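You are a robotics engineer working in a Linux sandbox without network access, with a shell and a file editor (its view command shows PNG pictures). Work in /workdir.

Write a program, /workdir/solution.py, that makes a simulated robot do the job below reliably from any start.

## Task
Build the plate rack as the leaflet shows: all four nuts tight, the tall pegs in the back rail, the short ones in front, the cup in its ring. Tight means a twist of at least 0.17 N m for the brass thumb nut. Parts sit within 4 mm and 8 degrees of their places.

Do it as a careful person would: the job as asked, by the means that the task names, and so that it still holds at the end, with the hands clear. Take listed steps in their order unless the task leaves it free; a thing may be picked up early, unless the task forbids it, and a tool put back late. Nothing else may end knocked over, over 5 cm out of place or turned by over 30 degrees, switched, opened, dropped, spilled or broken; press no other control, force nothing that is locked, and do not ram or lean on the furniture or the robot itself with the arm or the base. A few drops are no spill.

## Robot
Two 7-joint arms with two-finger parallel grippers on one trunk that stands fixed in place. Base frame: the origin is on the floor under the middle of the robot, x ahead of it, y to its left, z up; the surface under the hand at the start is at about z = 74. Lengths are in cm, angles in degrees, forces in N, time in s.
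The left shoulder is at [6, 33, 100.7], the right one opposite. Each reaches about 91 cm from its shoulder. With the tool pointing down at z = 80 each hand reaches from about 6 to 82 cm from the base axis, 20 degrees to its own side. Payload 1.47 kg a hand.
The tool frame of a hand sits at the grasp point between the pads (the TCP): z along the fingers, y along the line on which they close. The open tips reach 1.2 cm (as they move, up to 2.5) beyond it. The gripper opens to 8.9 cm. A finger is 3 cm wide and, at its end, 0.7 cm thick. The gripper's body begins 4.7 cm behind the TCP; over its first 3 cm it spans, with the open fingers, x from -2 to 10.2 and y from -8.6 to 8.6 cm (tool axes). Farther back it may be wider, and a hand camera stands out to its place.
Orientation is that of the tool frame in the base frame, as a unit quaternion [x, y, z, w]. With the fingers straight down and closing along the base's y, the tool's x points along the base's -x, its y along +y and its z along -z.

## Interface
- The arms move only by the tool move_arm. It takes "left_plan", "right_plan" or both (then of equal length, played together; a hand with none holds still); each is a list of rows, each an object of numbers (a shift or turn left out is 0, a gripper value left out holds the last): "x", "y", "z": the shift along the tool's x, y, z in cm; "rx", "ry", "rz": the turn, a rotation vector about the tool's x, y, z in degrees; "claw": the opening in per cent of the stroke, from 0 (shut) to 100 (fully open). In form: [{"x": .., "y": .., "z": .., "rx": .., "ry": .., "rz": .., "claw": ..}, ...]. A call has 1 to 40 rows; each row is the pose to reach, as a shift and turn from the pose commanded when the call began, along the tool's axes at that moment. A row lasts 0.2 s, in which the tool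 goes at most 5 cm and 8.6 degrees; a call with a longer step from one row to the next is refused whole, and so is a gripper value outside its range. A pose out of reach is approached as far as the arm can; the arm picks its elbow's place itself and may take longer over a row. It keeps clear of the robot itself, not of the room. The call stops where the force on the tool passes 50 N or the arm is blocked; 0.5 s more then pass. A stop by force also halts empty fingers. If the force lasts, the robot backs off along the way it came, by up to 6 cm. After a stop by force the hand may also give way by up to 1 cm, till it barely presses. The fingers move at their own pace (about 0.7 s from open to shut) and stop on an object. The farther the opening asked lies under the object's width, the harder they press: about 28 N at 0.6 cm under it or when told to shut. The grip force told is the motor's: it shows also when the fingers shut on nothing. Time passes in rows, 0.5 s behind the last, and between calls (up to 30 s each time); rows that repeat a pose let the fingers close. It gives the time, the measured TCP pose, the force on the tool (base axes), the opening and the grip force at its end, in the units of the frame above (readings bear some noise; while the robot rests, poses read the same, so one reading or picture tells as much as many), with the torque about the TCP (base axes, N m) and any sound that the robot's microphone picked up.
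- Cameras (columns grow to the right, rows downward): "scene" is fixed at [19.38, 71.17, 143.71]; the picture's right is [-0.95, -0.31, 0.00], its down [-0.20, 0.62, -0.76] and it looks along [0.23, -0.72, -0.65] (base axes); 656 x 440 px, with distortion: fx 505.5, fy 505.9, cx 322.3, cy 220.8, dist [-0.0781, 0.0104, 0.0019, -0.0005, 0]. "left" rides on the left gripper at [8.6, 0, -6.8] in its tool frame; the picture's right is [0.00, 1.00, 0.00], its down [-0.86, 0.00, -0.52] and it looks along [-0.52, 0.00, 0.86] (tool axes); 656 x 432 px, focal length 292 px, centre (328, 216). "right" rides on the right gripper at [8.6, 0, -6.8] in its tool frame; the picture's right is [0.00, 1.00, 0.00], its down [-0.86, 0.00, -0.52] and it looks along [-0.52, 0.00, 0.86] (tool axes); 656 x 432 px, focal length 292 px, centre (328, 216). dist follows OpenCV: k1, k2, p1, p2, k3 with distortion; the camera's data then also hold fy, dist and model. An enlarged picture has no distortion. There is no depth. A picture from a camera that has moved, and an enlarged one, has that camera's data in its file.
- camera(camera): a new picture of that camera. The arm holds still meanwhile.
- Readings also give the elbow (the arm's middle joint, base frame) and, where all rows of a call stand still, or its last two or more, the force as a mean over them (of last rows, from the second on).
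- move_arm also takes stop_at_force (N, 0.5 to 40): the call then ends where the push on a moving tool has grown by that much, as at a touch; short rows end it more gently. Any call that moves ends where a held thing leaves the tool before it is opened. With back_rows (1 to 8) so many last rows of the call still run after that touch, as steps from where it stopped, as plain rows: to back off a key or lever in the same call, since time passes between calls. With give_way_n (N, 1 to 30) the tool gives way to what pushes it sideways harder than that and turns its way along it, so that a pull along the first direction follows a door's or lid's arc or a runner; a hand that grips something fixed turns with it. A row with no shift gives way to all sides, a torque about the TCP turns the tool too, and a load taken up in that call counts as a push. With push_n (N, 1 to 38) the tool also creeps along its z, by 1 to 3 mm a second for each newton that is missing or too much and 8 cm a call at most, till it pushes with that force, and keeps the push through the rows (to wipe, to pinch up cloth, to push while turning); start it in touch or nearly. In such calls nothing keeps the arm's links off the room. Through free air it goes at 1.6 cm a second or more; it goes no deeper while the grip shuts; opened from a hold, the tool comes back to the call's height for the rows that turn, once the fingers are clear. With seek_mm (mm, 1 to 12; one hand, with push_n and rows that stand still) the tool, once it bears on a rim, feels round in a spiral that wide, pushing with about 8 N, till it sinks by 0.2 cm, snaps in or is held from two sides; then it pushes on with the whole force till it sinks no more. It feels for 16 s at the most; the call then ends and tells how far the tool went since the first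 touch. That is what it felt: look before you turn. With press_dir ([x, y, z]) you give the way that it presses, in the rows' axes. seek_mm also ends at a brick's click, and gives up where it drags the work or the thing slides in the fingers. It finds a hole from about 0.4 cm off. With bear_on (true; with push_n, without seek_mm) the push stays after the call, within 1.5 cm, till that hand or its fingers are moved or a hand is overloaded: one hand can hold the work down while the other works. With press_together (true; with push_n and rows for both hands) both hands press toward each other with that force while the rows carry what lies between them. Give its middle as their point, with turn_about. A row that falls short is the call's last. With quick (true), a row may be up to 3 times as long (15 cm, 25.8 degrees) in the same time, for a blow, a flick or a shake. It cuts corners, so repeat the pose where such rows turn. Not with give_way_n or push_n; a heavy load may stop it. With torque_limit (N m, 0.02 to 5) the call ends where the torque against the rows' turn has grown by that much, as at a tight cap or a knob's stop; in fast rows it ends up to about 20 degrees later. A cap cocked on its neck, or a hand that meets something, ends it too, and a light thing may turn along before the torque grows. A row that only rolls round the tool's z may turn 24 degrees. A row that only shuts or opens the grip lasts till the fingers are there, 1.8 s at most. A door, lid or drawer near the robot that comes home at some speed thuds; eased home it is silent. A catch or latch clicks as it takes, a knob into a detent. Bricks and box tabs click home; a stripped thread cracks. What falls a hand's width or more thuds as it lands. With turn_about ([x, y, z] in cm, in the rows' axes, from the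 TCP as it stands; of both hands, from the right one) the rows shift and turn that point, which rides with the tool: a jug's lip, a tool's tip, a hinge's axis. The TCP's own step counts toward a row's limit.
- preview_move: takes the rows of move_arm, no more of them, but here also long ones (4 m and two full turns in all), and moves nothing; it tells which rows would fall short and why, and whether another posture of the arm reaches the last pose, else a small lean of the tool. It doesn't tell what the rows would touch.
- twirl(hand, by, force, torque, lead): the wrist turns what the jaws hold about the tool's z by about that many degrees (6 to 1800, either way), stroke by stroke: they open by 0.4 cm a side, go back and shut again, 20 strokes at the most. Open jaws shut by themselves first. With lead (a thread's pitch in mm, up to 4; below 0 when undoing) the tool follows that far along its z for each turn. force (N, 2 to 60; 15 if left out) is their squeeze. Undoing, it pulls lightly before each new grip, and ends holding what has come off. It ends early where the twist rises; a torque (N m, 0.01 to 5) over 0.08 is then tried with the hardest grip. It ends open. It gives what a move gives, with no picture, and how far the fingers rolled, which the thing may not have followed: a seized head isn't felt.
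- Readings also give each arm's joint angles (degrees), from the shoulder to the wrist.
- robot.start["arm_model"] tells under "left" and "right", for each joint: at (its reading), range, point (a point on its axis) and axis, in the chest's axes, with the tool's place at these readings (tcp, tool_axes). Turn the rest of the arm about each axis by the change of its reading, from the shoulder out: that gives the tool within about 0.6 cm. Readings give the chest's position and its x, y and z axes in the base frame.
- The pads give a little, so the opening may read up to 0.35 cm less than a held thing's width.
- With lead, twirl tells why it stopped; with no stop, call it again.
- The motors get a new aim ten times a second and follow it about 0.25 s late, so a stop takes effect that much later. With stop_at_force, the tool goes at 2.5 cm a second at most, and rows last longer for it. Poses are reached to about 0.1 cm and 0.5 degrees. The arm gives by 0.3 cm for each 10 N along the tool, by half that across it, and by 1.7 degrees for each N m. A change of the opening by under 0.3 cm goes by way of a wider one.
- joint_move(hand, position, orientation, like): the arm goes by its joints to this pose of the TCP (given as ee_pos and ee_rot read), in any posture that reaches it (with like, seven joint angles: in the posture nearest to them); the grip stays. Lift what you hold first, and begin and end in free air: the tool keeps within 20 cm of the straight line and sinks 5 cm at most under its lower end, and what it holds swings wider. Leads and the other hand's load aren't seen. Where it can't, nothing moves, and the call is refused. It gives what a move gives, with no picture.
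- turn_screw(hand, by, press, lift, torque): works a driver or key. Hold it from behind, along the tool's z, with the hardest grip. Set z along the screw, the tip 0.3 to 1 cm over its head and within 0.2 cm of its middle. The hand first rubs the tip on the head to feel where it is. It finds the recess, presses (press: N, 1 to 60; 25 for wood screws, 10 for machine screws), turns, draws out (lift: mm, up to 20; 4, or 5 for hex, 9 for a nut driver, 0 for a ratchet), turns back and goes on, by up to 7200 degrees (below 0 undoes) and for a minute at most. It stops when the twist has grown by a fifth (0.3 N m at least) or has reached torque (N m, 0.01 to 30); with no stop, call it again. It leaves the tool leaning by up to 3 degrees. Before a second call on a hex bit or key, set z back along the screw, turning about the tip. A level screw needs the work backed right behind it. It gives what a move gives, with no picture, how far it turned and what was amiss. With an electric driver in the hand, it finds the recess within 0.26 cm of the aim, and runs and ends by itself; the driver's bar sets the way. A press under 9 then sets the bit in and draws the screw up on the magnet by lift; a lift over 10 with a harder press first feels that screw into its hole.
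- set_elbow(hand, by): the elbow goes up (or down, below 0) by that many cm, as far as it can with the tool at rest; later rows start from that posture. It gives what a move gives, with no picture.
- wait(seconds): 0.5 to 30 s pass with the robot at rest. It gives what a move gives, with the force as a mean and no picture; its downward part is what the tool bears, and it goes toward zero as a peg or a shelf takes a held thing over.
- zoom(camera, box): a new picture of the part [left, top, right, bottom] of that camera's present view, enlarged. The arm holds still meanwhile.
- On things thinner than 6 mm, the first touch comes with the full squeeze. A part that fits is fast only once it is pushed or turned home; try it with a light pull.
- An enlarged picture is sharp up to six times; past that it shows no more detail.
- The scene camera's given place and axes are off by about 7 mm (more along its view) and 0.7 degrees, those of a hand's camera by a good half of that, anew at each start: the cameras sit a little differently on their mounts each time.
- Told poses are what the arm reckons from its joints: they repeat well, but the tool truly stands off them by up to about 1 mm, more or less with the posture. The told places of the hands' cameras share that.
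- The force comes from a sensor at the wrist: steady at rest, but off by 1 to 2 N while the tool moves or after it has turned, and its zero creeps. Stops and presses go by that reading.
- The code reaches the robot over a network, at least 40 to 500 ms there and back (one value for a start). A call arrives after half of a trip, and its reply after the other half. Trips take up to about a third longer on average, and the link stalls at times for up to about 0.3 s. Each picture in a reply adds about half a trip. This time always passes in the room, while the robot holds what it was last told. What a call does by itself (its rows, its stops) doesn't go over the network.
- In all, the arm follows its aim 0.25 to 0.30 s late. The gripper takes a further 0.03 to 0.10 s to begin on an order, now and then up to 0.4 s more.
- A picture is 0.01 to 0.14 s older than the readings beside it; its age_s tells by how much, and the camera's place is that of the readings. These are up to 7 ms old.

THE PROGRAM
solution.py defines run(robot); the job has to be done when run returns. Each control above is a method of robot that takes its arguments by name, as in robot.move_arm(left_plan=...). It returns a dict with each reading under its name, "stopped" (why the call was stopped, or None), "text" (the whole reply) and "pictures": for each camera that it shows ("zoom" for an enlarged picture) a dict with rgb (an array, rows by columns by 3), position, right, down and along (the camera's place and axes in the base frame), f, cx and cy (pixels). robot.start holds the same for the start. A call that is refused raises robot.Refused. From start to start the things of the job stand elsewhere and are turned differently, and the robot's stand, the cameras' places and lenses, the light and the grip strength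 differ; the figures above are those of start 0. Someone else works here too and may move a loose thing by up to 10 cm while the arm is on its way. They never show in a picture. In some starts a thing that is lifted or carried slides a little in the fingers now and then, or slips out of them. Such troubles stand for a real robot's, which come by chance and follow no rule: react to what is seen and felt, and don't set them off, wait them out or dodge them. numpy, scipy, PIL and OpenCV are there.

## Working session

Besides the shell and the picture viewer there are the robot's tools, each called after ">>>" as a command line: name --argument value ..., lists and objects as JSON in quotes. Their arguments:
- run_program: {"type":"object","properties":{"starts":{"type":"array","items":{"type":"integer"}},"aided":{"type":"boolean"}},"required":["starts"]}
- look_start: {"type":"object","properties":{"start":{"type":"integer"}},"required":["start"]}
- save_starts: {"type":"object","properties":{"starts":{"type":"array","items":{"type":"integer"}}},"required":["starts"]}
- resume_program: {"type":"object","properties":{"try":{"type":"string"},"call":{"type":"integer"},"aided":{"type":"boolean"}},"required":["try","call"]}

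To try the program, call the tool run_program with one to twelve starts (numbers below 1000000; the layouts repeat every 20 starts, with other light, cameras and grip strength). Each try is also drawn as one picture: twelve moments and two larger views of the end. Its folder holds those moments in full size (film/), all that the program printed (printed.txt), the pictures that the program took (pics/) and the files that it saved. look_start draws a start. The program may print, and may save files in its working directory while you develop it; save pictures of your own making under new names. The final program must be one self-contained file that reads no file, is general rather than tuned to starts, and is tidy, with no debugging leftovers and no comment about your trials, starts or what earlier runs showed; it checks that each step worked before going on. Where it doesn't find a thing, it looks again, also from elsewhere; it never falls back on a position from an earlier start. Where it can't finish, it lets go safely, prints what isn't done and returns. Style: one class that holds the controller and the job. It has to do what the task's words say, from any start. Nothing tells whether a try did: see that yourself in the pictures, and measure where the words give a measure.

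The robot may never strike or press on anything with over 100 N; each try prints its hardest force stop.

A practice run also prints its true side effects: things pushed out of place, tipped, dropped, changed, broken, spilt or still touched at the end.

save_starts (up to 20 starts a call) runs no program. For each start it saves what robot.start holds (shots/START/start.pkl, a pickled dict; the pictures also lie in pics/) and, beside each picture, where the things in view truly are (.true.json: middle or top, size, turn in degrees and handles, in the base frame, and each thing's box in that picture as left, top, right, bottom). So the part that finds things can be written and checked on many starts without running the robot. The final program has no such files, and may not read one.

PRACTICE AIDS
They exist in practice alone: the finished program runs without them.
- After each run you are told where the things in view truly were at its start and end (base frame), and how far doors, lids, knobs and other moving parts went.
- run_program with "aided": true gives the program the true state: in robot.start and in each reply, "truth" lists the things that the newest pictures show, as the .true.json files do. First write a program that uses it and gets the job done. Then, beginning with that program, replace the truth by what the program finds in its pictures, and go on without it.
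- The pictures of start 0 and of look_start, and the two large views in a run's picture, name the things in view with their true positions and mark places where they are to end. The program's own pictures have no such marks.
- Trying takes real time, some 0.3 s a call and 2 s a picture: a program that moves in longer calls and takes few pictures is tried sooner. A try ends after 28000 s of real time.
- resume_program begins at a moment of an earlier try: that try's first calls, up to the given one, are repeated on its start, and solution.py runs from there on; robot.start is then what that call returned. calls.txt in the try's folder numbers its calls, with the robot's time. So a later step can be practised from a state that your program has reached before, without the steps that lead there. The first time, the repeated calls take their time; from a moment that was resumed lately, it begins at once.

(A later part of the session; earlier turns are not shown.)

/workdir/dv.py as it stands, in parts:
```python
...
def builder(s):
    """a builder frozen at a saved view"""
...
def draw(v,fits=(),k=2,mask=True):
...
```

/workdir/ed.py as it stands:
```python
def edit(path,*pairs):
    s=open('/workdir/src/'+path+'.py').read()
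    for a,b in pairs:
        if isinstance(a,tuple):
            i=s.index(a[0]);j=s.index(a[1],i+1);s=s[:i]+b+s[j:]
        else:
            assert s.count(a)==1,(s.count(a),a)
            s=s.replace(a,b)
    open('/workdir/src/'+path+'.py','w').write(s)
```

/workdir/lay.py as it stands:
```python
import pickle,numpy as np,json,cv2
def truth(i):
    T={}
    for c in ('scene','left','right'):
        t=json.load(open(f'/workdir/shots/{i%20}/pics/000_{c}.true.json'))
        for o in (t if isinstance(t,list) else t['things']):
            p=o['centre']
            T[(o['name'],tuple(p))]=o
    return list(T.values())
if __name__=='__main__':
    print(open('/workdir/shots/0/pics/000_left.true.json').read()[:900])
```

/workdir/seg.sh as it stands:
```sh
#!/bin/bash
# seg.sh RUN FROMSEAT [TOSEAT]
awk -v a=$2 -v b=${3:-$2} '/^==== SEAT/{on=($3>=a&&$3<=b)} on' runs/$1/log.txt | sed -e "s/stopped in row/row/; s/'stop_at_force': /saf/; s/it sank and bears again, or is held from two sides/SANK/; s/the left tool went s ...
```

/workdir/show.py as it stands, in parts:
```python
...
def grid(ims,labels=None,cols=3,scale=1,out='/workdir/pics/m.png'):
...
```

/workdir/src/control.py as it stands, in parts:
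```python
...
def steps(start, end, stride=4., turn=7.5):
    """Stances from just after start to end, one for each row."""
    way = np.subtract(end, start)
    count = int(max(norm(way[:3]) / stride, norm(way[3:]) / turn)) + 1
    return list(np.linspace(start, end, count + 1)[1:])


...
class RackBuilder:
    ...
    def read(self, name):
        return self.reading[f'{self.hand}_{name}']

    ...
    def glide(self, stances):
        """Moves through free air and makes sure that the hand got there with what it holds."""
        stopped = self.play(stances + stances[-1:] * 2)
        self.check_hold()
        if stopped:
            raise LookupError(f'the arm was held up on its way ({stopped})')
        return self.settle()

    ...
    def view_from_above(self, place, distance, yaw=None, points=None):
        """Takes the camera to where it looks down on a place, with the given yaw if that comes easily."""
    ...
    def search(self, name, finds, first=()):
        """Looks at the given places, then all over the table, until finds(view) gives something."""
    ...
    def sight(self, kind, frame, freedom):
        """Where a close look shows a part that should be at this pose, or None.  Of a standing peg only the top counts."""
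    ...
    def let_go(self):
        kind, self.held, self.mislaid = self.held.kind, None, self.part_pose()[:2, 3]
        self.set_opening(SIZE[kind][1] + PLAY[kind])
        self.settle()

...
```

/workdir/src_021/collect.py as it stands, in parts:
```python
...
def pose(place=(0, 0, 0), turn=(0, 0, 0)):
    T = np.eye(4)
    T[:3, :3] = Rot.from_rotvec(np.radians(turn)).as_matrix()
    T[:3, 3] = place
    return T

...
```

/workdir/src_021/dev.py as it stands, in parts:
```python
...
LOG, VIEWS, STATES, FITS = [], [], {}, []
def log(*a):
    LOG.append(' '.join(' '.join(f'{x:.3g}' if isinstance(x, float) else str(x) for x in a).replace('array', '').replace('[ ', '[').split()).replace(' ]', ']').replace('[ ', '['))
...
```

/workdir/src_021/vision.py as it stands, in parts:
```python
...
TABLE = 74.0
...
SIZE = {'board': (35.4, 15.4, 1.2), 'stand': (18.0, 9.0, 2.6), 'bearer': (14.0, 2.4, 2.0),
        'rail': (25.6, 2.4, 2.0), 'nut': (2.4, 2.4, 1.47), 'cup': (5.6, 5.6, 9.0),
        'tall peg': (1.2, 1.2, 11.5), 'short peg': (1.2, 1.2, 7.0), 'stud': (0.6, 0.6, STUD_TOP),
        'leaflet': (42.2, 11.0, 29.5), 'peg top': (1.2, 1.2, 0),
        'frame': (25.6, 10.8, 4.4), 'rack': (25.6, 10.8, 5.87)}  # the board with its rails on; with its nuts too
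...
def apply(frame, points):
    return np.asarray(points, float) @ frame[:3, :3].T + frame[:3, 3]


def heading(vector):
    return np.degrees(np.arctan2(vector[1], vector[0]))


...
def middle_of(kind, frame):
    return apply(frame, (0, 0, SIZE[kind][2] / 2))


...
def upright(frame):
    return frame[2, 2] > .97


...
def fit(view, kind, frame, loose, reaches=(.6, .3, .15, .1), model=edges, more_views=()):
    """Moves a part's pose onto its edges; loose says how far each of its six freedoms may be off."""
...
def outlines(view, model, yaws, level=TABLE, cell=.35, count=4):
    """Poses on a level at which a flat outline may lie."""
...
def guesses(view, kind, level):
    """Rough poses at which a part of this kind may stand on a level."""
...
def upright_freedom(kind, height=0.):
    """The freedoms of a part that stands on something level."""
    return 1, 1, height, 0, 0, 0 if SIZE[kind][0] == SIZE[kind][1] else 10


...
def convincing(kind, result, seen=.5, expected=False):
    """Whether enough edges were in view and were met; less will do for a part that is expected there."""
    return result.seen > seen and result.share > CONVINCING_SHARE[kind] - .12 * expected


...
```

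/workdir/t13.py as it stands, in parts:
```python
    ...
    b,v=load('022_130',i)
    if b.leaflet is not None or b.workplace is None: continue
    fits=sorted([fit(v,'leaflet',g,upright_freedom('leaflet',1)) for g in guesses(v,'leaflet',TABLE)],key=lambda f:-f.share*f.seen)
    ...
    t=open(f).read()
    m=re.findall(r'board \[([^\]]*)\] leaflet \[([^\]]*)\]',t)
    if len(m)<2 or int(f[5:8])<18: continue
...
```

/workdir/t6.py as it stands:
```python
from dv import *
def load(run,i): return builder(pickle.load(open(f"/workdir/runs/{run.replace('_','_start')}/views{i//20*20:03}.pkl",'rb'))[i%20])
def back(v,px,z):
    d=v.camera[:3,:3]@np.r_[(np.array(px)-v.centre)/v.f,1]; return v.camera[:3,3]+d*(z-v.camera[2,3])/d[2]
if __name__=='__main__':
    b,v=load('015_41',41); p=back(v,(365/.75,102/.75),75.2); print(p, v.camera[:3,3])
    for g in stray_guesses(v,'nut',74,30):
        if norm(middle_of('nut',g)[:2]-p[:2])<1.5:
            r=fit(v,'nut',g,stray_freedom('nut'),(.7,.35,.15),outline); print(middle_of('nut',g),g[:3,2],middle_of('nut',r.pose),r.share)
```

```bash
cd /workdir && grep -n "detect(" src/*.py | cut -c1-170; cat > e4.py <<'E'
from ed import edit
edit('vision',
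("""        return [frame @ pose((x, 0, 0)) for frame in outlines(view, foot, range(-120, -58, 2)) for x in range(-9, 10)]
""","""        feet = outlines(view, foot, range(-120, -58, 2), count=40)
        return [frame @ pose((x, 0, 0)) for frame in feet for x in range(-9, 10)]
"""),
("""def detect(view, kind, level=TABLE, height_doubt=0.):
    \"\"\"Poses of all parts of a kind that the view shows, the clearest first.\"\"\"
    fits = [fit(view, kind, guess, upright_freedom(kind, height_doubt)) for guess in guesses(view, kind, level)]
""","""def detect(view, kind, height_doubt=0., plausible=lambda frame: True):
    \"\"\"Poses of all things of a kind that the view shows standing on the table, the clearest first.\"\"\"
    freedom = upright_freedom(kind, height_doubt)
    fits = [fit(view, kind, guess, freedom) for guess in guesses(view, kind, TABLE) if plausible(guess)]
"""),
("found.append(pose((*one.pose[:2, 3], level), (0, 0, heading(one.pose[:, 0]))))","found.append(on_table(one.pose))"),
("""def long_heading(kind, frame):""","""def on_table(frame):
    return pose((*frame[:2, 3], TABLE), (0, 0, heading(frame[:, 0])))


def long_heading(kind, frame):"""))
edit('control',
("""        def leaflets_in(view):
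            return [frame for frame in detect(view, 'leaflet', TABLE, 1) if apply(inv(frame), self.board[:3, 3])[1] < -SIZE['board'][1] / 2]
""","""        \"\"\"Finds the leaflet by its foot, which runs close behind the board.\"\"\"
        def behind_board(frame):
            x, y, _ = apply(inv(frame), self.workplace)
            return abs(x) < 15 and -20 < y < -SIZE['board'][1] / 2

        def leaflets_in(view):
            return detect(view, 'leaflet', 1, behind_board)
"""),
("detect(view, 'cup', TABLE, 1)","detect(view, 'cup', 1)"),
("""detect(view, 'rail', TABLE, 1) or
                               self.search('rail', lambda view: detect(view, 'rail', TABLE, 1)))""","""detect(view, 'rail', 1) or self.search('rail', lambda view: detect(view, 'rail', 1)))"""),
("""        return [pose((*result.pose[:2, 3], TABLE), (0, 0, heading(result.pose[:, 0])))
                for result in results if convincing(stage, result, .25) and (before is None or (
                    result.pose""","""        return [on_table(result.pose) for result in results if convincing(stage, result, .25) and (
            before is None or (result.pose"""),
("self.board = pose((*board.pose[:2, 3], TABLE), (0, 0, heading(board.pose[:, 0])))","self.board = on_table(board.pose)"),
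("""                    on_table = kind == 'nut' and upright(result.pose) and result.pose[2, 3] < TABLE + .5
                    self.loose[kind].append(pose((*middle_of(kind, result.pose)[:2], TABLE)) if on_table else result.pose)""",
"""                    flat = kind == 'nut' and upright(result.pose) and result.pose[2, 3] < TABLE + .5
                    self.loose[kind].append(pose((*middle_of(kind, result.pose)[:2], TABLE)) if flat else result.pose)"""))
E
python3 e4.py; cat > t22.py <<'E'
from t6 import *
import re,time
for f in sorted(glob.glob('runs/0[12][80126]*/log.txt')):
    if int(f[5:8])<16: continue
    run=f[5:-8].replace('start','')
    t=open(f).read()
    m=re.findall(r'board \[([^\]]*)\] leaflet \[([^\]]*)\]',t)
    if len(m)<2: continue
    V=pickle.load(open(f[:-7]+'views000.pkl','rb')); out=[]
    for i,s in enumerate(V):
        b,v=builder(s)
        if b.leaflet is not None or getattr(b,'workplace',None) is None: continue
        def bb(frame):
            x, y, _ = apply(inv(frame), b.workplace)
            return abs(x) < 15 and -20 < y < -7.7
        FITS.clear(); t0=time.process_time(); L=detect(v,'leaflet',1,bb); dt=time.process_time()-t0
        ref=np.array(m[0][1].split(),float)
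        wrong=[r for _,_,r in FITS if norm(r.pose[:2,3]-ref[:2])>2.5 and r.seen>.5]
        w=max(wrong,key=lambda r:r.share) if wrong else None
        out.append(f"{i}:{norm(L[0][:2,3]-ref[:2]) if L else -1:.1f} {dt:.1f}s w{w.share if w else 0:.2f}/{w.pose[0,3]-ref[0] if w else 0:.0f}")
    print(run,*out,sep=' | ')
E
timeout 560 python3 t22.py
```

```text
src/control.py:481:        found = [(kind, frame) for kind in kinds for frame in detect(view, kind) if self.is_new(kind, frame)]
src/control.py:569:            return [frame for frame in detect(view, 'leaflet', TABLE, 1) if apply(inv(frame), self.board[:3, 3])[1] < -SIZE['board'][1] / 2]
src/control.py:629:                self.loose['cup'] = detect(view, 'cup', TABLE, 1)
src/control.py:630:                self.calibrate(detect(view, 'rail', TABLE, 1) or
src/control.py:631:                               self.search('rail', lambda view: detect(view, 'rail', TABLE, 1)))
src/vision.py:493:def detect(view, kind, level=TABLE, height_doubt=0.):
016_60 | 2:0.2 0.6s w0.74/-0 | 3:0.2 0.6s w0.74/-0
016_61 | 2:5.1 0.8s w1.00/-0 | 3:5.1 0.9s w1.00/-0 | 4:-1.0 1.6s w0.59/-0 | 5:5.1 1.0s w0.99/-0 | 6:-1.0 0.2s w0.00/0 | 7:5.4 0.7s w1.00/0 | 14:-1.0 1.2s w0.56/3 | 15:4.6 0.8s w1.00/-0 | 16:-1.0 0.3s w0.00/0 | 17:5.7 1.1s w1.00/-1
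016_62 | 2:0.2 1.0s w0.78/0 | 3:0.2 1.0s w0.78/0 | 4:0.4 1.1s w0.66/-0
016_63 | 2:0.3 0.5s w0.91/0 | 3:0.9 0.7s w0.93/0 | 4:0.5 1.1s w0.68/-0 | 5:0.3 0.6s w0.78/-0
016_64 | 2:0.3 0.6s w0.76/-0 | 3:0.3 0.6s w0.76/-0
016_65 | 2:0.6 0.9s w0.73/0 | 3:0.6 0.9s w0.74/0
016_66 | 2:0.3 1.1s w0.72/-0 | 3:0.3 1.1s w0.72/0
016_67 | 2:0.3 0.6s w0.68/-0 | 3:0.3 0.6s w0.71/0 | 10:0.5 1.4s w0.72/0 | 11:0.5 1.0s w0.88/0 | 12:-1.0 0.2s w0.00/0 | 13:0.6 0.6s w0.69/0 | 14:-1.0 1.2s w0.65/1
016_68 | 2:0.6 0.7s w0.77/-0 | 3:0.6 0.7s w0.76/-0 | 10:-1.0 1.0s w0.74/-0 | 11:1.2 0.5s w0.84/-0
016_69 | 2:0.6 0.9s w0.80/0 | 3:0.6 0.6s w0.80/-0
016_70 | 2:0.4 0.6s w0.70/-0 | 3:0.4 0.6s w0.71/-0
016_71 | 2:1.9 1.0s w0.91/0 | 3:2.5 1.0s w0.91/0 | 10:1.9 1.7s w0.96/-1 | 11:2.4 1.3s w0.98/-1
018_101 | 2:0.0 1.2s w0.61/0 | 8:0.2 1.3s w0.64/0
018_107 | 2:0.0 0.8s w0.64/-0 | 8:0.2 1.0s w0.62/-0
018_80 | 2:0.0 1.3s w0.62/0 | 8:0.4 1.3s w0.62/0
018_82 | 2:0.0 1.3s w0.60/-0 | 8:0.6 1.2s w0.61/-0
018_83 | 2:0.0 1.1s w0.61/0 | 8:0.4 1.1s w0.60/-0
018_85 | 2:0.0 1.8s w0.66/0 | 8:0.1 1.2s w0.61/0
018_86 | 2:0.0 1.2s w0.62/0 | 8:0.4 1.3s w0.61/-0
018_89 | 2:0.0 0.8s w0.64/0 | 8:0.6 1.6s w0.61/-0
018_90 | 2:0.0 1.3s w0.64/-0 | 8:0.2 1.3s w0.64/0
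018_91 | 2:0.0 1.7s w0.64/0 | 8:0.3 1.1s w0.64/1
018_96 | 2:0.0 1.0s w0.62/0 | 8:0.8 1.3s w0.63/1
020_108 | 3:0.0 1.3s w0.62/0 | 9:0.5 1.3s w0.61/0
020_109 | 3:0.0 1.6s w0.61/0 | 9:0.5 1.1s w0.61/0
020_110 | 3:0.0 1.3s w0.64/0 | 9:0.3 1.4s w0.64/0
020_111 | 3:0.0 1.6s w0.61/0 | 9:0.3 1.7s w0.63/0
020_112 | 3:0.0 1.1s w0.66/-0 | 9:0.2 0.9s w0.66/-0
020_113 | 3:0.0 1.4s w0.62/-0 | 9:1.0 1.5s w0.64/0 | 10:1.0 1.4s w0.67/0
020_114 | 3:0.0 1.1s w0.64/0 | 9:0.4 1.1s w0.64/0
020_115 | 3:0.0 1.6s w0.61/-0 | 9:0.5 1.2s w0.61/-0
020_116 | 3:0.0 1.4s w0.64/0 | 9:0.1 1.1s w0.67/0
020_117 | 3:0.9 1.6s w0.61/-1 | 4:0.9 1.5s w0.61/-1 | 5:1.0 0.9s w0.63/-1 | 6:-1.0 0.2s w0.00/0 | 7:0.8 1.0s w0.71/-1 | 8:-1.0 1.1s w0.46/2 | 9:-1.0 0.2s w0.00/0 | 10:-1.0 0.2s w0.00/0 | 11:-1.0 0.2s w0.00/0 | 12:0.0 1.0s w0.77/-0 | 18:0.9 1.1s w0.60/-1
020_118 | 3:0.0 1.1s w0.64/0 | 9:0.5 1.5s w0.64/0 | 10:0.5 1.5s w0.66/0
020_99 | 3:0.0 0.9s w0.60/-0 | 9:0.3 0.8s w0.61/0
021_115 | 3:0.0 2.1s w0.61/-0 | 9:0.6 1.9s w0.61/-0
021_117 | 3:0.0 1.7s w0.60/0 | 4:0.0 1.3s w0.61/0 | 10:0.7 1.0s w0.61/0
021_119 | 3:0.0 1.3s w0.61/0 | 9:0.1 1.2s w0.61/0
021_120 | 3:0.0 1.6s w0.66/-0 | 9:0.5 1.7s w0.62/-0
021_121 | 3:0.0 1.2s w0.60/0 | 9:1.0 1.4s w0.61/-1
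021_122 | 3:0.0 1.3s w0.64/0 | 9:0.6 1.7s w0.64/-0
021_123 | 3:0.0 1.3s w0.68/0 | 9:0.7 1.1s w0.70/0
021_124 | 3:0.0 0.9s w0.59/-0 | 9:0.7 1.1s w0.60/-1
021_125 | 3:0.0 1.2s w0.67/0 | 9:0.4 2.1s w0.70/-0
021_126 | 3:0.0 1.4s w0.66/0 | 9:0.5 1.3s w0.67/-0
021_127 | 3:0.0 0.9s w0.64/0 | 9:0.2 0.8s w0.64/0
021_128 | 3:0.1 1.6s w0.67/0 | 4:0.0 1.5s w0.69/-0 | 10:0.2 1.1s w0.67/0
022_128 | 3:0.0 1.4s w0.66/-0 | 9:0.2 1.2s w0.66/0 | 10:0.2 1.8s w0.67/0
022_129 | 3:0.0 1.2s w0.61/0 | 9:0.3 1.4s w0.61/0
022_130 | 3:0.0 1.3s w0.66/0 | 9:0.3 1.3s w0.67/0
022_131 | 3:0.0 1.4s w0.61/0 | 9:0.0 1.7s w0.61/0
022_132 | 3:0.0 1.2s w0.67/0 | 9:0.6 1.3s w0.67/0 | 10:0.5 1.6s w0.70/0
022_134 | 3:0.1 1.1s w0.63/-0 | 4:0.0 1.1s w0.63/-0 | 10:0.2 1.2s w0.63/0 | 11:0.1 1.4s w0.67/0
022_136 | 3:0.0 1.1s w0.61/0 | 9:0.0 0.8s w0.64/0 | 10:-1.0 1.9s w0.65/0 | 11:0.1 0.4s w0.86/0
022_137 | 4:0.0 1.1s w0.60/-0 | 10:0.1 0.9s w0.61/0
022_140 | 3:0.0 0.9s w0.61/0 | 9:0.5 1.5s w0.64/-0 | 10:9.6 1.8s w0.99/9 | 11:0.7 0.9s w0.83/-0
022_141 | 3:0.0 1.5s w0.61/0 | 9:0.0 1.4s w0.61/0
022_143 | 3:0.0 1.2s w0.69/0 | 9:0.3 1.2s w0.71/0 | 10:0.3 1.4s w0.72/0 | 11:0.3 0.5s w0.92/0
022_146 | 3:0.0 1.1s w0.62/0 | 9:0.5 1.0s w0.61/-0
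```

```bash
cd /workdir && W=190 ./seg.sh 022_start134 6 | head -50
```

```text
==== SEAT 6 call 250
plan nut left 2.75 [25.94 -3.69 76.86 0. 8.] [50.11 40.08 81.26 91.04 8.] 0
#251 t518.0 l mv 13 [26.06 -3.79 83.33] [0.3 7.9 0.1] o3.28/0 J 27 36 35 75
#252 V48 sight 3.8
sight nut [0.25 0.02 0. 0. 0. 0.] 1 1
#253 t520.3 l mv 6 [26.27 -3.68 78.62] [0.3 7.9 0.1] o3.28/0 J 29 33 28 85
#254 t522.5 l mv 7 {saf7} [26.32 -3.7 76.92] [0.3 7.9 0.1] F [0. 0. 0.1] M [0.01 0. 0.01] o3.28/0 J 30 30 26 89
#255 t523.9 l mv 2 [26.32 -3.7 76.91] [0.3 7.9 0.1] o2.52/28 J 30 30 26 89
#256 t528.5 l mv 19 [45.89 34.19 84.58] [91.4 8. 0.3] o2.52/28 J -5 7 41 102
#257 V49 measure_grip 2.6
grip nut change [0.04 0.01 0.04 -0. 0.4 -0.] 1 0.821
#258 V50 over_seat 1
frame [-0.17 -0.13 0.02 0. 0. -0.23] 0.993 0.33
#259 t531.9 l mv 9 [49.95 40.34 82.74] [91.4 8. 0.2] o2.52/28 J -9 3 39 95
bring [0.08 -0.03 -0.06] 0
#260 t533.1 l mv 2 [49.99 40.23 82.63] [91.4 8. 0.2] o2.52/28 J -9 3 38 95
bring [0.04 0.08 0.05] 0
#261 t534.2 l mv 2 [50.06 40.36 82.72] [91.4 8. 0.2] o2.52/28 J -9 2 39 95
#262 t537.2 l mv 18 {saf6} [49.99 40.33 82.21] [91.4 7.9 0.1] F [-3. -0.8 -0.5] M [-0.12 0.04 0.] o2.52/28 J -9 2 38 95 row 11: FORCE LINE
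gap nut 0.927 [-0.04 0.01]
#263 t554.5 l mv 3 {'push_n': 8, 'seek_mm': 2.5} [49.94 40.3 81.75] [91.6 7.9 -0.1] F [-0.2 -1. 8.5] M [0. 0.03 0.] o2.48/28 J -8 2 38 95 {'went': [-0.12, -0.03, -0.54]}
gap after seek nut 0.467 [-0.1 -0.02]
#264 V51 sight 2.9
sight nut [-0.12 -0.01 0.01 -0. 0. 0.] 0.956 0.804
#265 t556.8 l mv 2 [49.94 40.29 81.75] [91.6 7.9 -0.1] o3.28/0 J -8 2 38 95
screw 36.4 156 [49.92 40.21 81.73]
#266 t559.0 l mv 7 [49.67 40.31 81.18] [155.9 0.2 -0.] o3.28/0 J -6 -4 37 146
#267 t560.1 l mv 1 [49.68 40.31 81.19] [155.9 0.2 -0.] o2.52/28 J -6 -4 37 146
#268 t562.5 l mv 6 {'torque_limit': 0.14} [49.96 40.16 81.74] [36.3 -0. 0.1] F [-1.1 3.6 0.5] M [-0.56 -0.29 0.04] o2.52/28 J -16 6 38 28
#269 t563.7 l mv 1 [49.93 40.28 81.73] [36.4 0. 0.3] o3.28/0 J -16 6 38 28
#270 t566.3 l mv 9 [50. 40.22 81.75] [156.5 -0.2 -0.1] o3.28/0 J -3 -6 38 146
#271 t567.6 l mv 1 [49.99 40.19 81.74] [156.5 -0. -0.2] o0.56/27 J -3 -6 38 146
#272 t568.8 l mv 1 [50. 40.23 81.75] [156.5 -0.2 -0.2] o3.28/0 J -3 -6 38 146
TROUBLE the nut is not on its stud
#273 t572.7 l mv 15 [49.94 36.22 95.77] [89.5 15. 0.] o3.28/0 J 2 0 62 100
#274 t574.2 l mv 2 [49.94 36.22 95.76] [89.5 15. 0.] o8.87/0 J 2 0 62 100
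#275 V52 view_from_above 1
frame [0.05 -0.01 0.03 0. 0. 0.48] 0.994 0.803
strays 1 [([44.34, 35.12, 75.94, 1. , 0.98, 0.96]), ([51.75, 40.5 , 79.33, 0.03, 0.71, 1.]), ([50.37, 18.09, 79.29, 0.68, 0.71, 1.])]
#276 t583.7 l mv 10 [42.99 24.45 87.33] [74.3 15. -0.] o8.87/0 J 10 9 48 107
#277 V53 view_from_above 2.6
#278 t586.5 l mv 8 [42.8 36.41 87.35] [72.1 14.9 -0.1] o8.87/0 J 2 -1 42 89
#279 V54 view_from_above 2.6
strays 2 [([44.35, 35.14, 75.97, 1. , 0.93, 1.])]
plan nut left 7.29 [45.05 35.14 78.24 -0.01 16.] [49.9 40.97 81.38 91.29 14.72] 0.7
#280 t598.9 l mv 2 [42.81 36.4 87.32] [72.1 14.9 0.] o3.25/0 J 2 -1 42 89
#281 t602.5 l mv 14 [45.09 35.15 84.72] [0.1 15.9 0.] o3.25/0 J 18 -23 18 4
#282 V55 sight 3.9
sight nut [0.02 -0.03 0. -0. -0. 0.] 1 0.946
#283 t604.9 l mv 6 [45.11 35.08 79.97] [0.1 15.9 0.] o3.25/0 J 23 -26 7 -5
```

```bash
cd /workdir && cat > t23.py <<'E'
import re,glob,numpy as np
R=[]
for f in sorted(glob.glob('runs/0[12]*/log.txt')):
    if int(f[5:8])<16: continue
    L=open(f).read().split('\n')
    for i,l in enumerate(L):
        if l.startswith('screw'):
            p=np.array(re.search(r'\[([^\]]*)\]',l).group(1).split(),float); q=np.array(re.search(r'\[([^\]]*)\]',L[i+1]).group(1).split(),float)
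            R.append((np.linalg.norm(q-p).round(2),(q-p).round(2).tolist(),f[5:-8],L[i+1][:5],any('seek' in x for x in L[i-6:i]),L[i+1].split(' J ')[1]))
R.sort(reverse=True); print(len(R),sum(r[4] for r in R))
for r in R[:14]: print(*r)
E
python3 t23.py; cat > t24.py <<'E'
from t6 import *
for run,i in (('022_140',10),('022_140',9),('022_136',11),('022_143',11),('020_117',3),('020_117',7),('020_117',12),('021_128',3),('020_99',3),('018_80',2),('022_134',10),('022_132',9)):
    b,v=load(run,i)
    def bb(frame):
        x, y, _ = apply(inv(frame), b.workplace)
        return abs(x) < 15 and -20 < y < -7.7
    FITS.clear(); L=detect(v,'leaflet',1,bb)
    F=sorted([r for _,_,r in FITS],key=lambda r:-r.share*r.seen); o=[]
    for r in F:
        if all(norm(r.pose[:2,3]-q.pose[:2,3])>3 for q in o): o.append(r)
    print(run,i,[(r.pose[:3,3].round(1).tolist(),round(float(r.share),2),round(float(r.seen),2)) for r in o[:3]])
E
python3 t24.py
```

```text
252 45
0.98 [-0.64, 0.01, -0.74] 021_start128 #584  True 18 32 60 -73 ez 117
0.95 [-0.43, 0.49, -0.69] 018_start101 #355  True -4 -5 38 -61 ez 128
0.86 [-0.32, 0.25, -0.76] 020_start111 #329  True 27 0 52 -4 ez 121
0.85 [-0.38, 0.1, -0.75] 020_start118 #284  True 43 -23 48 72 ez 124
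0.81 [-0.17, 0.44, -0.66] 018_start107 #323  True 10 3 39 -40 ez 128
0.78 [0.03, 0.55, -0.55] 016_start62 #180  True 27 -9 44 75 ez 125
0.75 [-0.07, 0.46, -0.59] 020_start113 #272  True 32 -30 45 72 ez 125
0.67 [0.03, 0.38, -0.55] 022_start131 #119  True 45 -38 39 80 ez 128
0.67 [-0.34, 0.02, -0.58] 016_start70 #247  True 17 -2 49 -42 ez 123
0.65 [-0.08, 0.41, -0.5] 021_start119 #113  True 55 -37 34 78 ez 130
0.64 [0.01, 0.42, -0.48] 020_start111 #111  True 66 -58 41 54 ez 127
0.63 [0.01, 0.33, -0.54] 016_start69 #178  True 32 -4 41 76 ez 127
0.63 [-0.13, 0.47, -0.4] 022_start129 #257  True 17 -17 44 146 ez 125
0.62 [0.03, 0.28, -0.55] 017_start75 #169  True 25 -25 40 86 ez 127
022_140 10 [([72.5, 3.7, 73.6], 0.97, 0.7), ([72.4, 11.6, 74.0], 0.86, 0.74), ([72.4, 7.1, 73.7], 0.86, 0.73)]
022_140 9 [([62.5, 5.3, 74.5], 1.0, 1.0), ([62.6, 8.6, 74.1], 0.64, 1.0), ([62.7, 12.1, 73.9], 0.61, 1.0)]
022_136 11 [([72.6, 20.3, 74.5], 1.0, 0.75), ([72.7, 23.5, 74.0], 0.86, 0.74), ([72.8, 16.3, 74.0], 0.76, 0.77)]
022_143 11 [([57.7, 20.4, 74.2], 1.0, 0.55), ([57.7, 29.3, 74.1], 0.91, 0.56), ([57.7, 25.3, 74.1], 0.91, 0.56)]
020_117 3 [([57.7, 21.0, 74.2], 0.98, 1.0), ([57.7, 24.4, 74.1], 0.6, 1.0), ([57.7, 17.5, 74.1], 0.59, 1.0)]
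020_117 7 [([57.6, 20.8, 74.0], 1.0, 0.68), ([57.6, 29.8, 74.2], 0.61, 0.83), ([57.6, 25.9, 74.0], 0.66, 0.77)]
020_117 12 [([58.3, 20.3, 73.9], 1.0, 0.77), ([58.3, 23.7, 74.1], 0.75, 0.78), ([58.3, 16.8, 74.1], 0.76, 0.73)]
021_128 3 [([67.7, 20.9, 74.0], 1.0, 1.0), ([67.7, 24.5, 74.2], 0.66, 1.0), ([67.7, 28.1, 74.1], 0.58, 1.0)]
020_99 3 [([57.4, 10.8, 73.5], 1.0, 1.0), ([57.3, 14.6, 74.1], 0.59, 1.0), ([57.2, 7.1, 74.0], 0.58, 1.0)]
018_80 2 [([62.3, 5.6, 75.0], 0.99, 1.0), ([62.6, 8.6, 74.0], 0.62, 1.0), ([62.5, 12.3, 74.1], 0.61, 1.0)]
022_134 10 [([57.6, 25.3, 74.5], 1.0, 1.0), ([57.7, 29.0, 74.1], 0.62, 1.0), ([57.7, 20.0, 74.2], 0.61, 1.0)]
022_132 9 [([71.7, 10.6, 74.6], 1.0, 1.0), ([71.9, 13.9, 74.2], 0.67, 1.0), ([71.9, 7.1, 74.1], 0.61, 1.0)]
```

```bash
cd /workdir && cat > t23.py <<'E'
import re,glob,numpy as np
np.set_printoptions(precision=2,suppress=True)
R=[]
vec=lambda l,k=0: np.array(re.findall(r'\[([^\]]*)\]',l)[k].replace(',',' ').split(),float)
for f in sorted(glob.glob('runs/0[12]*/log.txt')):
    if int(f[5:8])<20: continue
    L=open(f).read().split('\n')
    for i,l in enumerate(L):
        if l.startswith('screw'):
            p=vec(l); q=vec(L[i+1]); s=[j for j in range(i-6,i) if 'seek_mm' in L[j]]
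            if s:
                j=s[-1]; t=lambda k: float(L[k].split()[1][1:])
                print(f[5:-8],'err',q-p,'went',vec(L[j],-1),'moved',vec(L[j])-vec(L[j-2]),'F',vec(L[j],2),'open',vec(L[i-1])-vec(L[j]),'tilt',vec(L[j],1)[1],f'{t(j)-t(j-2):.0f}s',L[j].split(' ez ')[1][4:30].split('{')[0])
            else: R.append(np.linalg.norm(q-p))
print(np.percentile(R,[50,90,99,100]))
E
python3 t23.py; grep -n -i -m3 "seek" runs/022_start134/calls.txt | cut -c1-400
```

```text
020_start108 err [ 0.01  0.04 -0.02] went [ 0.06  0.13 -0.16] moved [ 0.07  0.13 -0.18] F [-0.1 -0.4  0.4] open [0. 0. 0.] tilt 22.9 10s stopped in row 3: it sank 
020_start110 err [-0.01 -0.01 -0.01] went [-0.19  0.01 -0.57] moved [-0.17  0.03 -0.58] F [ 0.4 -0.2 -0.2] open [0. 0. 0.] tilt 0.3 8s stopped in row 3: it sank 
020_start110 err [ 0.05 -0.01  0.04] went [-0.05  0.03 -0.32] moved [-0.11  0.02 -0.65] F [ 0.5 -0.1  0. ] open [0. 0. 0.] tilt 16.2 14s stopped in row 3: it sank 
020_start111 err [ 0.01  0.42 -0.48] went [-0.13  0.07 -0.47] moved [-0.13  0.08 -0.46] F [-3.7 -4.9 10.2] open [0. 0. 0.] tilt -0.0 17s 
020_start111 err [-0.32  0.25 -0.76] went [-0.11  0.   -0.23] moved [-0.13  0.01 -0.51] F [ 2.8 -2.7  7.1] open [0. 0. 0.] tilt 8.6 18s 
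020_start113 err [-0.21  0.16 -0.49] went [-0.23 -0.01 -0.58] moved [-0.2   0.01 -0.58] F [ 1.4 -2.9  9.5] open [0.   0.01 0.  ] tilt 0.0 18s 
020_start113 err [-0.07  0.46 -0.59] went [-0.15  0.04 -0.55] moved [-0.11  0.06 -0.53] F [-3.3 -5.   9.8] open [0. 0. 0.] tilt 0.1 18s 
020_start117 err [-0.33  0.05 -0.42] went [-0.16  0.05 -0.12] moved [-0.13  0.02 -0.49] F [ 2.7 -2.4  5.5] open [0. 0. 0.] tilt 0.3 17s 
020_start117 err [-0.06  0.24 -0.28] went [-0.34  0.14 -0.13] moved [-0.4   0.11 -0.53] F [-3.6 -3.5  6.8] open [0. 0. 0.] tilt -0.5 18s 
020_start118 err [-0.38  0.1  -0.75] went [-0.33  0.03 -0.14] moved [-0.39  0.05 -0.49] F [2.7 1.1 8.2] open [0.01 0.01 0.  ] tilt -0.2 18s 
021_start119 err [-0.08  0.41 -0.5 ] went [-0.02  0.04 -0.51] moved [-0.05  0.04 -0.56] F [-5.1 -5.4 11.7] open [0. 0. 0.] tilt 8.0 18s 
021_start122 err [-0.08  0.07 -0.58] went [-0.25  0.03 -0.11] moved [-0.28  0.05 -0.42] F [-4.9  1.6 10.4] open [0. 0. 0.] tilt 8.2 18s 
021_start123 err [ 0.07  0.19 -0.42] went [ 0.    0.08 -0.36] moved [ 0.04  0.06 -0.35] F [-5.7 -0.1 11.3] open [-0.02  0.    0.  ] tilt 7.9 17s 
021_start125 err [ 0.02  0.06 -0.08] went [-0.01  0.05 -0.09] moved [-0.02  0.09 -0.42] F [-0.2 -0.3  0. ] open [-0.01  0.    0.  ] tilt 8.3 9s stopped in row 3: it sank 
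021_start127 err [0.01 0.03 0.02] went [-0.31  0.06 -0.51] moved [-0.25  0.08 -0.49] F [-0.3  0.1  0.5] open [0.02 0.01 0.  ] tilt 8.4 9s stopped in row 3: it sank 
021_start128 err [-0.64  0.01 -0.74] went [-0.13 -0.11 -0.07] moved [-0.12 -0.13 -0.06] F [5.2 1.8 8. ] open [ 0.   -0.01  0.  ] tilt 27.3 17s 
022_start129 err [-0.01  0.04  0.01] went [-0.11  0.09 -0.15] moved [-0.14  0.08 -0.46] F [ 0.  -0.1  0.5] open [0. 0. 0.] tilt 7.2 13s stopped in row 3: it sank 
022_start129 err [-0.13  0.47 -0.4 ] went [-0.24  0.16 -0.26] moved [-0.25  0.16 -0.6 ] F [-1.5 -4.3  5.7] open [0. 0. 0.] tilt 7.3 18s 
022_start131 err [ 0.03  0.38 -0.55] went [-0.1  -0.01 -0.45] moved [-0.08 -0.01 -0.47] F [-5.5 -5.2 10.2] open [0. 0. 0.] tilt -0.0 17s 
022_start131 err [0.05 0.03 0.01] went [-0.18  0.02 -0.08] moved [-0.19  0.05 -0.38] F [-2.5  0.8  0.8] open [ 0.14  0.01 -0.03] tilt 8.3 7s stopped in row 3: it sank 
022_start134 err [-0.25  0.1  -0.55] went [-0.12 -0.03 -0.54] moved [-0.05 -0.03 -0.46] F [-0.2 -1.   8.5] open [ 0.   -0.01  0.  ] tilt 7.9 17s 
[0.06 0.09 0.11 0.21]
```

```bash
cd /workdir && cat > e4.py <<'E'
from ed import edit
edit('vision',
("        if apart and convincing(kind, one) and right_colour","        if apart and convincing(kind, one, .85 if kind == 'leaflet' else .5) and right_colour"))
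edit('control',
(("""        \"\"\"Finds the leaflet by its foot""","    def find_stand"),'''        """Finds the leaflet by its foot, which runs close behind the board, and by both its sides."""
        def behind_board(frame):
            x, y, _ = apply(inv(frame), self.workplace)
            return abs(x) < 18 and -20 < y < -SIZE['board'][1] / 2

        self.leaflet = None
        for aside, distance in ((2, 36), (2, 42), (12, 39), (-8, 39)):
            view = self.view_from_above(self.workplace + (7, aside, 3), distance, 0)
            found = detect(view, 'leaflet', 1, behind_board)
            if found:
                self.leaflet = found[0]
                return
        raise LookupError('the leaflet was not to be seen')

'''),
("""        self.let_go()
        log('screw', low, high, place)  #D
""","""        self.let_go()
        log('screw', low, high, place)  #D
        self.glide(steps(self.stance, np.r_[place, self.stance[3], 0], 1., 4.))
"""))
E
python3 e4.py; W=170 ./seg.sh 022_start140 3 | head -44
```

```text
==== SEAT 3 call 88
plan rail left 0.0398 [36.78 6.2 76.85 -83.16 0.] [48.43 9.88 79.25 -91.11 0.] 0
#89 t212.0 l mv 11 [36.76 6.23 83.29] [-83.1 -0.1 -0.3] o3.23/0 J 47 -6 38 -42
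#90 V33 sight 1.1
sight rail [-0.04 -0.02 0. 0. 0. -0.03] 1 0.883
#91 t214.5 l mv 5 [36.82 6.22 78.92] [-83.1 -0.1 -0.3] o3.23/0 J 46 -5 31 -42
#92 t217.0 l mv 8 {saf7} [36.82 6.19 76.8] [-83.1 -0.1 -0.3] F [0.1 -0.1 0.] M [0.02 0.02 0.] o3.23/0 J 46 -5 27 -43
#93 t218.5 l mv 2 [36.81 6.19 76.82] [-83.1 0. -0.3] o2.4/28 J 46 -5 27 -43
#94 t221.6 l mv 11 [52.52 4.79 84.48] [-91.1 0. 0.] o2.4/28 J 40 -10 49 -63
#95 V34 measure_grip 1
grip rail change [0.01 -0. -0.02 -0. 0.2 -0.07] 0.993 0.709
#96 V35 over_seat 1
board [-0. 0. -0.03 0. 0. -0.04] 1 0.146
#97 t225.4 l mv 9 [48.42 9.91 82.62] [-91.1 0. 0.] o2.4/28 J 38 -10 42 -65
bring [0.01 0.01 -0.01] 0.0468
#98 t229.7 l mv 28 {saf10} [48.49 9.89 80.97] [-91.1 0. 0.] F [0. 0.3 0.6] M [0.17 0.03 0.02] o2.4/28 J 38 -10 39 -66 row 17: FORCE LINE
gap rail 1.76 [0.06 -0.03]
#99 t236.1 l mv 3 {'push_n': 8, 'seek_mm': 2.5} [48.36 10.03 80.12] [-91.1 3. 0.1] F [0.7 -0.5 0.5] M [-0.26 -0.02 -0.13] o2.4/28 J 35 -8 36 -70 row 3: SANK MEAS {'went':
gap after seek rail 0.919 [-0.08 -0.04]
#100 t238.6 l mv 16 {saf10} [48.36 10.04 80.03] [-91.1 3. 0.1] F [0.2 -0.2 -0.6] M [-0.03 -0.03 0.03] o2.4/28 J 35 -8 36 -70 row 7: FORCE LINE
gap rail 0.829 [-0.08 -0.03]
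#101 t256.8 l mv 3 {'push_n': 8, 'seek_mm': 2.5} [48.36 10.03 79.19] [-88.7 3.7 -0.5] F [1.7 -0.4 7.9] M [0.06 -0.12 -0.78] o2.53/27 J 34 -6 33 -68 {'went': [-0.06, 0.01,
gap after seek rail -0.00846 [-0.04 -0.07]
#102 V36 sight 1
sight rail [0.08 0. 0. 0. 0.47 -1.44] 0.614 0.641
#103 V37 measure_grip 1
grip rail change [-0.01 -0. 0.07 0. 3.61 -1.72] 1 0.699
#104 t261.1 l mv 2 [48.36 10.06 79.19] [-89.3 3.7 -0.5] o3.28/0 J 34 -6 33 -68
TROUBLE the rail stuck on its studs
#105 t265.3 l mv 16 [48.15 13.93 95.17] [-86.6 14.7 0.7] o3.28/0 J 27 -8 54 -77
#106 t266.9 l mv 2 [48.15 13.92 95.16] [-86.6 14.7 0.7] o8.84/0 J 27 -8 54 -77
#107 V38 view_from_above 1
board [-0. -0.1 0.03 0. 0. 0.07] 1 0.183
strays 1 [([48.36, 9.8 , 77.39, 1. , 0.97, 0.93]), ([56.3 , 12.28, 79.79, 0.24, 0.8 , 0.84]), ([56.33, 16.68, 79.76, 0.23, 0.73, 0.94]), ([48.44, 12.62, 80.05, 0.01, 0.71
#108 t273.2 l mv 7 [56.23 13.98 96.57] [-84.9 14.9 0.1] o8.84/0 J 25 -10 59 -79
#109 V39 view_from_above 1.2
#110 t276.7 l mv 10 [40.46 14.15 96.64] [-93.8 15.1 -0.] o8.84/0 J 27 -5 57 -80
#111 V40 view_from_above 1.3
strays 2 [([48.39, 9.84, 77.44, 1. , 0.94, 0.9])]
plan rail left 0.00168 [48.39 9.84 79.29 -90.75 0.] [48.33 9.88 79.25 -91.09 0.07] 0
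#112 t286.4 l mv 2 [40.45 14.14 96.63] [-93.8 15.1 -0.] o3.32/0 J 27 -5 57 -80
#113 t289.3 l mv 9 [48.35 9.77 85.76] [-90.6 0.1 0.2] o3.32/0 J 29 0 47 -62
#114 V41 sight 1.1
sight rail [-0.08 0.01 0. 0. -0. 0.01] 1 0.757
```

```bash
cd /workdir && grep -n "^stock" runs/022_start141/log.txt | cut -c1-400; W=200 ./seg.sh 022_start141 4 | grep -v " mv \|set_elbow" | head -24; ls runs/022_start141; python3 - <<'E'
from lay import truth
import inspect; print(inspect.getsource(truth))
E
```

```text
27:stock [('bearer', ([59. , 53.75, 173.93])), ('bearer', ([33.55, 54.31, 30.09])), ('rail', ([27.22, 23.16, 98.07])), ('rail', ([36.18, 35.38, -89.26])), ('nut', ([31.5 , 1.06, 0.])), ('nut', ([34.51, 16.96, 0.])), ('nut', ([30.03, 52.04, 0.])), ('cup', ([28.39, 41.75, 0.]))]
33:stock [('nut', ([37.39, -19.3 , 0.])), ('nut', ([38.52, -13.24, 0.]))]
36:stock []
==== SEAT 4 call 99
plan nut left 2.78 [30.03 52.04 76.68 0. 0.] [43.31 40.13 81.08 88.89 0.] 0
#101 V36 sight 3.7
sight nut [0.01 0. 0. 0. 0. 0.] 0 1
TROUBLE the nut was not where it had been seen
#104 V37 view_from_above 1
frame [0. -0. 0. 0. 0. -0.] 0 0
strays 1 []
#106 V38 view_from_above 1
frame [0. -0. 0. 0. 0. -0.] 0 0
strays 1 [([41.08, 40.63, 78.06, -0.02, 0.87, 0.54])]
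#108 V39 view_from_above 2.4
#110 V40 view_from_above 2.5
strays 2 []
#112 V41 view_from_above 1
frame [-0.03 -0.12 0. 0. 0. -0.37] 1 0.163
strays 1 [([53.59, 41.15, 79.82, 0.04, 0.87, 0.85])]
#114 V42 view_from_above 2.5
#116 V43 view_from_above 2.5
strays 2 []
#118 V44 view_from_above 1
frame [0.01 0.09 0.04 0. 0. 0.26] 1 0.769
strays 1 [([40.7 , 37.61, 80.4 , 0.01, 0.84, 1.]), ([40.92, 17.98, 77.66, -0.63, 0.83, 0.54])]
#120 V45 view_from_above 2.5
calls.txt
film
film.png
log.txt
pics
printed.txt
solution.py
states.pkl
views000.pkl
views020.pkl
views040.pkl
views060.pkl
views080.pkl
views100.pkl
views120.pkl
views140.pkl
views160.pkl
views180.pkl
views200.pkl
views220.pkl
def truth(i):
    T={}
    for c in ('scene','left','right'):
        t=json.load(open(f'/workdir/shots/{i%20}/pics/000_{c}.true.json'))
        for o in (t if isinstance(t,list) else t['things']):
            p=o['centre']
            T[(o['name'],tuple(p))]=o
    return list(T.values())
```

```bash
cd /workdir && W=200 ./seg.sh 022_start141 10 | head -12; W=200 ./seg.sh 022_start143 3 | grep -v "set_elbow" | head -40
```

```text
==== SEAT 10 call 605
plan tall peg left 0.54 [51.26 -9.7 84.9 -13.96 0.] [51.2 28.78 87.25 -91.42 0.] 0
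#606 t1203.2 l mv 19 [51.16 -9.72 91.47] [-13.9 0.1 0.1] o2.08/0 J 47 -5 66 28
#607 V125 look_closely 1.6
#608 V126 sight 4.1
sight tall peg [-0.13 -0.03 0. 0. 0. 0.] 0.479 1
TROUBLE the tall peg was not where it had been seen
#609 t1205.8 l mv 8 [47.47 -8.1 95.73] [-23.5 14.9 -0.2] o2.08/0 J 51 -5 47 27
#610 t1207.2 l mv 2 [47.47 -8.1 95.73] [-23.5 14.9 -0.2] o8.88/0 J 51 -5 47 27
#611 V127 view_from_above 1
rack [-0.01 -0.01 -0.01 0. 0. 0.17] 0.99 0.516
strays 1 [([51.6 , -9.74, 82.44, 1. , 0.72, 1.]), ([43.18, -24.09, 79.71, 1. , 0.68, 1.])]
==== SEAT 3 call 89
plan rail left 0.0294 [32.63 17.35 76.85 -88.32 0.] [40.61 20.39 79.25 -90.54 0.] 0
#90 t172.4 l mv 25 [33.27 17.47 84.7] [-81.1 1. -0.2] o3.24/0 J 11 20 41 -60
#91 t173.8 l mv 4 [32.6 17.32 83.36] [-88.4 -0. 0.2] o3.24/0 J 12 20 39 -65
#92 V33 sight 1
sight rail [-0.01 0.03 0. 0. 0. -0.01] 1 0.883
#93 t175.9 l mv 5 [32.58 17.36 78.96] [-88.4 -0. 0.2] o3.24/0 J 11 21 28 -63
#94 t177.5 l mv 8 {saf7} [32.7 17.34 78.45] [-88.2 0. -0.2] F [-0.6 0.3 1.5] M [0.02 -0.03 0.] o3.24/0 J 11 21 26 -62 row 5: FORCE LINE
TROUBLE the fingers did not get hold of the rail
#95 t181.4 l mv 16 [32.67 21.38 95.73] [-90.5 14.9 0.] o3.24/0 J 13 0 63 -84
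#96 t182.8 l mv 2 [32.67 21.38 95.72] [-90.5 14.9 0.] o8.85/0 J 13 0 63 -84
#97 V34 view_from_above 1
board [-0.1 -0.13 0.01 0. 0. 0.14] 0.977 0.167
strays 1 [([21.65, 22.85, 76.87, 0.34, 0.95, 0.93]), ([21.52, 17.47, 76.57, -0.32, 0.93, 0.88]), ([21.53, 25.57, 76.56, -0.32, 0.85, 0.94]), ([33.88, 15.21, 74.82, 1. , 0.72, 0.9])]
#98 t188.2 l mv 7 [29.42 27.02 96.03] [-83. 15.2 -0.1] o8.85/0 J 6 -4 70 -84
#99 V35 view_from_above 1.2
#100 t191.5 l mv 12 [22.61 32.42 91.4] [-133.7 45. -0.1] o8.85/0 J 22 -43 89 -146
#101 V36 view_from_above 1.2
strays 2 [([20.6 , 29.51, 75.11, 0. , 0.74, 1.]), ([22.33, 25.91, 80.3 , -0.23, 0.64, 1.])]
#102 t200.5 l mv 9 [31.46 21.45 95.75] [-113.2 14.9 0.1] o8.85/0 J 23 -9 68 -101
#103 V37 view_from_above 1.4
#104 t203.8 l mv 12 [22.01 19.79 94.04] [-164.6 29.8 -0.1] o8.85/0 J 40 -18 84 -141
#105 V38 view_from_above 1.6
strays 2 [([21.5 , 20.54, 77.99, -0.18, 0.66, 0.77])]
#106 t214.1 l mv 14 [30.29 29.83 95.79] [-97.3 15.1 -0.1] o8.85/0 J 10 -14 71 -98
#107 V39 view_from_above 1.3
#108 t217.2 l mv 11 [20.84 30.64 93.99] [-145.5 29.9 -0.1] o8.85/0 J 22 -29 91 -138
#109 V40 view_from_above 1.4
strays 2 [([20.9 , 33.85, 76.38, -0.04, 0.73, 0.75]), ([20.87, 29.51, 76.28, -0.06, 0.65, 0.94])]
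#110 t226.3 l mv 10 [33.06 20.16 95.71] [-112.9 15.2 0.2] o8.85/0 J 25 -9 66 -100
#111 V41 view_from_above 1
board [0. -0.06 0.02 0. 0. -0.13] 0.877 0.309
strays 1 [([33.84, 8.41, 74.84, 1. , 1. , 0.84]), ([22.27, 19.8 , 79.81, -0.25, 1. , 0.71]), ([21.62, 25.35, 77.88, -0.17, 0.82, 0.71]), ([33.79, 15.21, 74.9 , 1. , 0.71, 1.])]
#112 t232.3 l mv 8 [27.06 12.42 93.98] [-111.5 14.9 -0.2] o8.85/0 J 31 3 60 -88
#113 V42 view_from_above 1.2
#114 t235.2 l mv 10 [43.86 12.29 94.02] [-114.4 15.2 -0.] o8.85/0 J 27 -5 59 -102
#115 V43 view_from_above 1.4
strays 2 [([33.9 , 8.41, 74.89, 1. , 0.98, 0.87])]
plan rail left 1.75 [33.9 8.41 76.74 -89.83 0.] [40.42 20.49 79.25 -90.53 -0.1] 0
#116 t243.9 l mv 2 [43.86 12.3 94.02] [-114.4 15.2 -0.] o3.28/0 J 27 -5 59 -102
```

```bash
cd /workdir && cat > t25.py <<'E'
from t6 import *
s=pickle.load(open('runs/022_start141/views120.pkl','rb'))[6]; b,v=builder(s)
b.sight(**s['args']); V,_,r=FITS[-1]
grid([draw(V,[r]),load('022_143',34)[1].rgb],['141 126','143 34'],2,.4) if 0 else grid([cv2.resize(draw(V,[r]),None,fx=.5,fy=.5),load('022_143',34)[1].rgb],['141 126','143 34'],2,.9)
E
python3 t25.py; grep -h "^sight \(tall\|short\)" runs/02[012]_*/log.txt | awk '{print $(NF-1)}' | sort -n | head -30 | tr '\n' ' '; grep -h "^sight \(tall\|short\)" runs/02[012]_*/log.txt | wc -l
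```

```text
sight tall peg [-0.13 -0.03  0.    0.    0.    0.  ] 0.479 1.000
0 0 0 0 0.0417 0.146 0.476 0.479 0.479 0.521 0.542 0.542 0.542 0.545 0.562 0.583 0.583 0.583 0.583 0.6 0.604 0.604 0.604 0.604 0.604 0.604 0.619 0.625 0.625 0.625 1415
```

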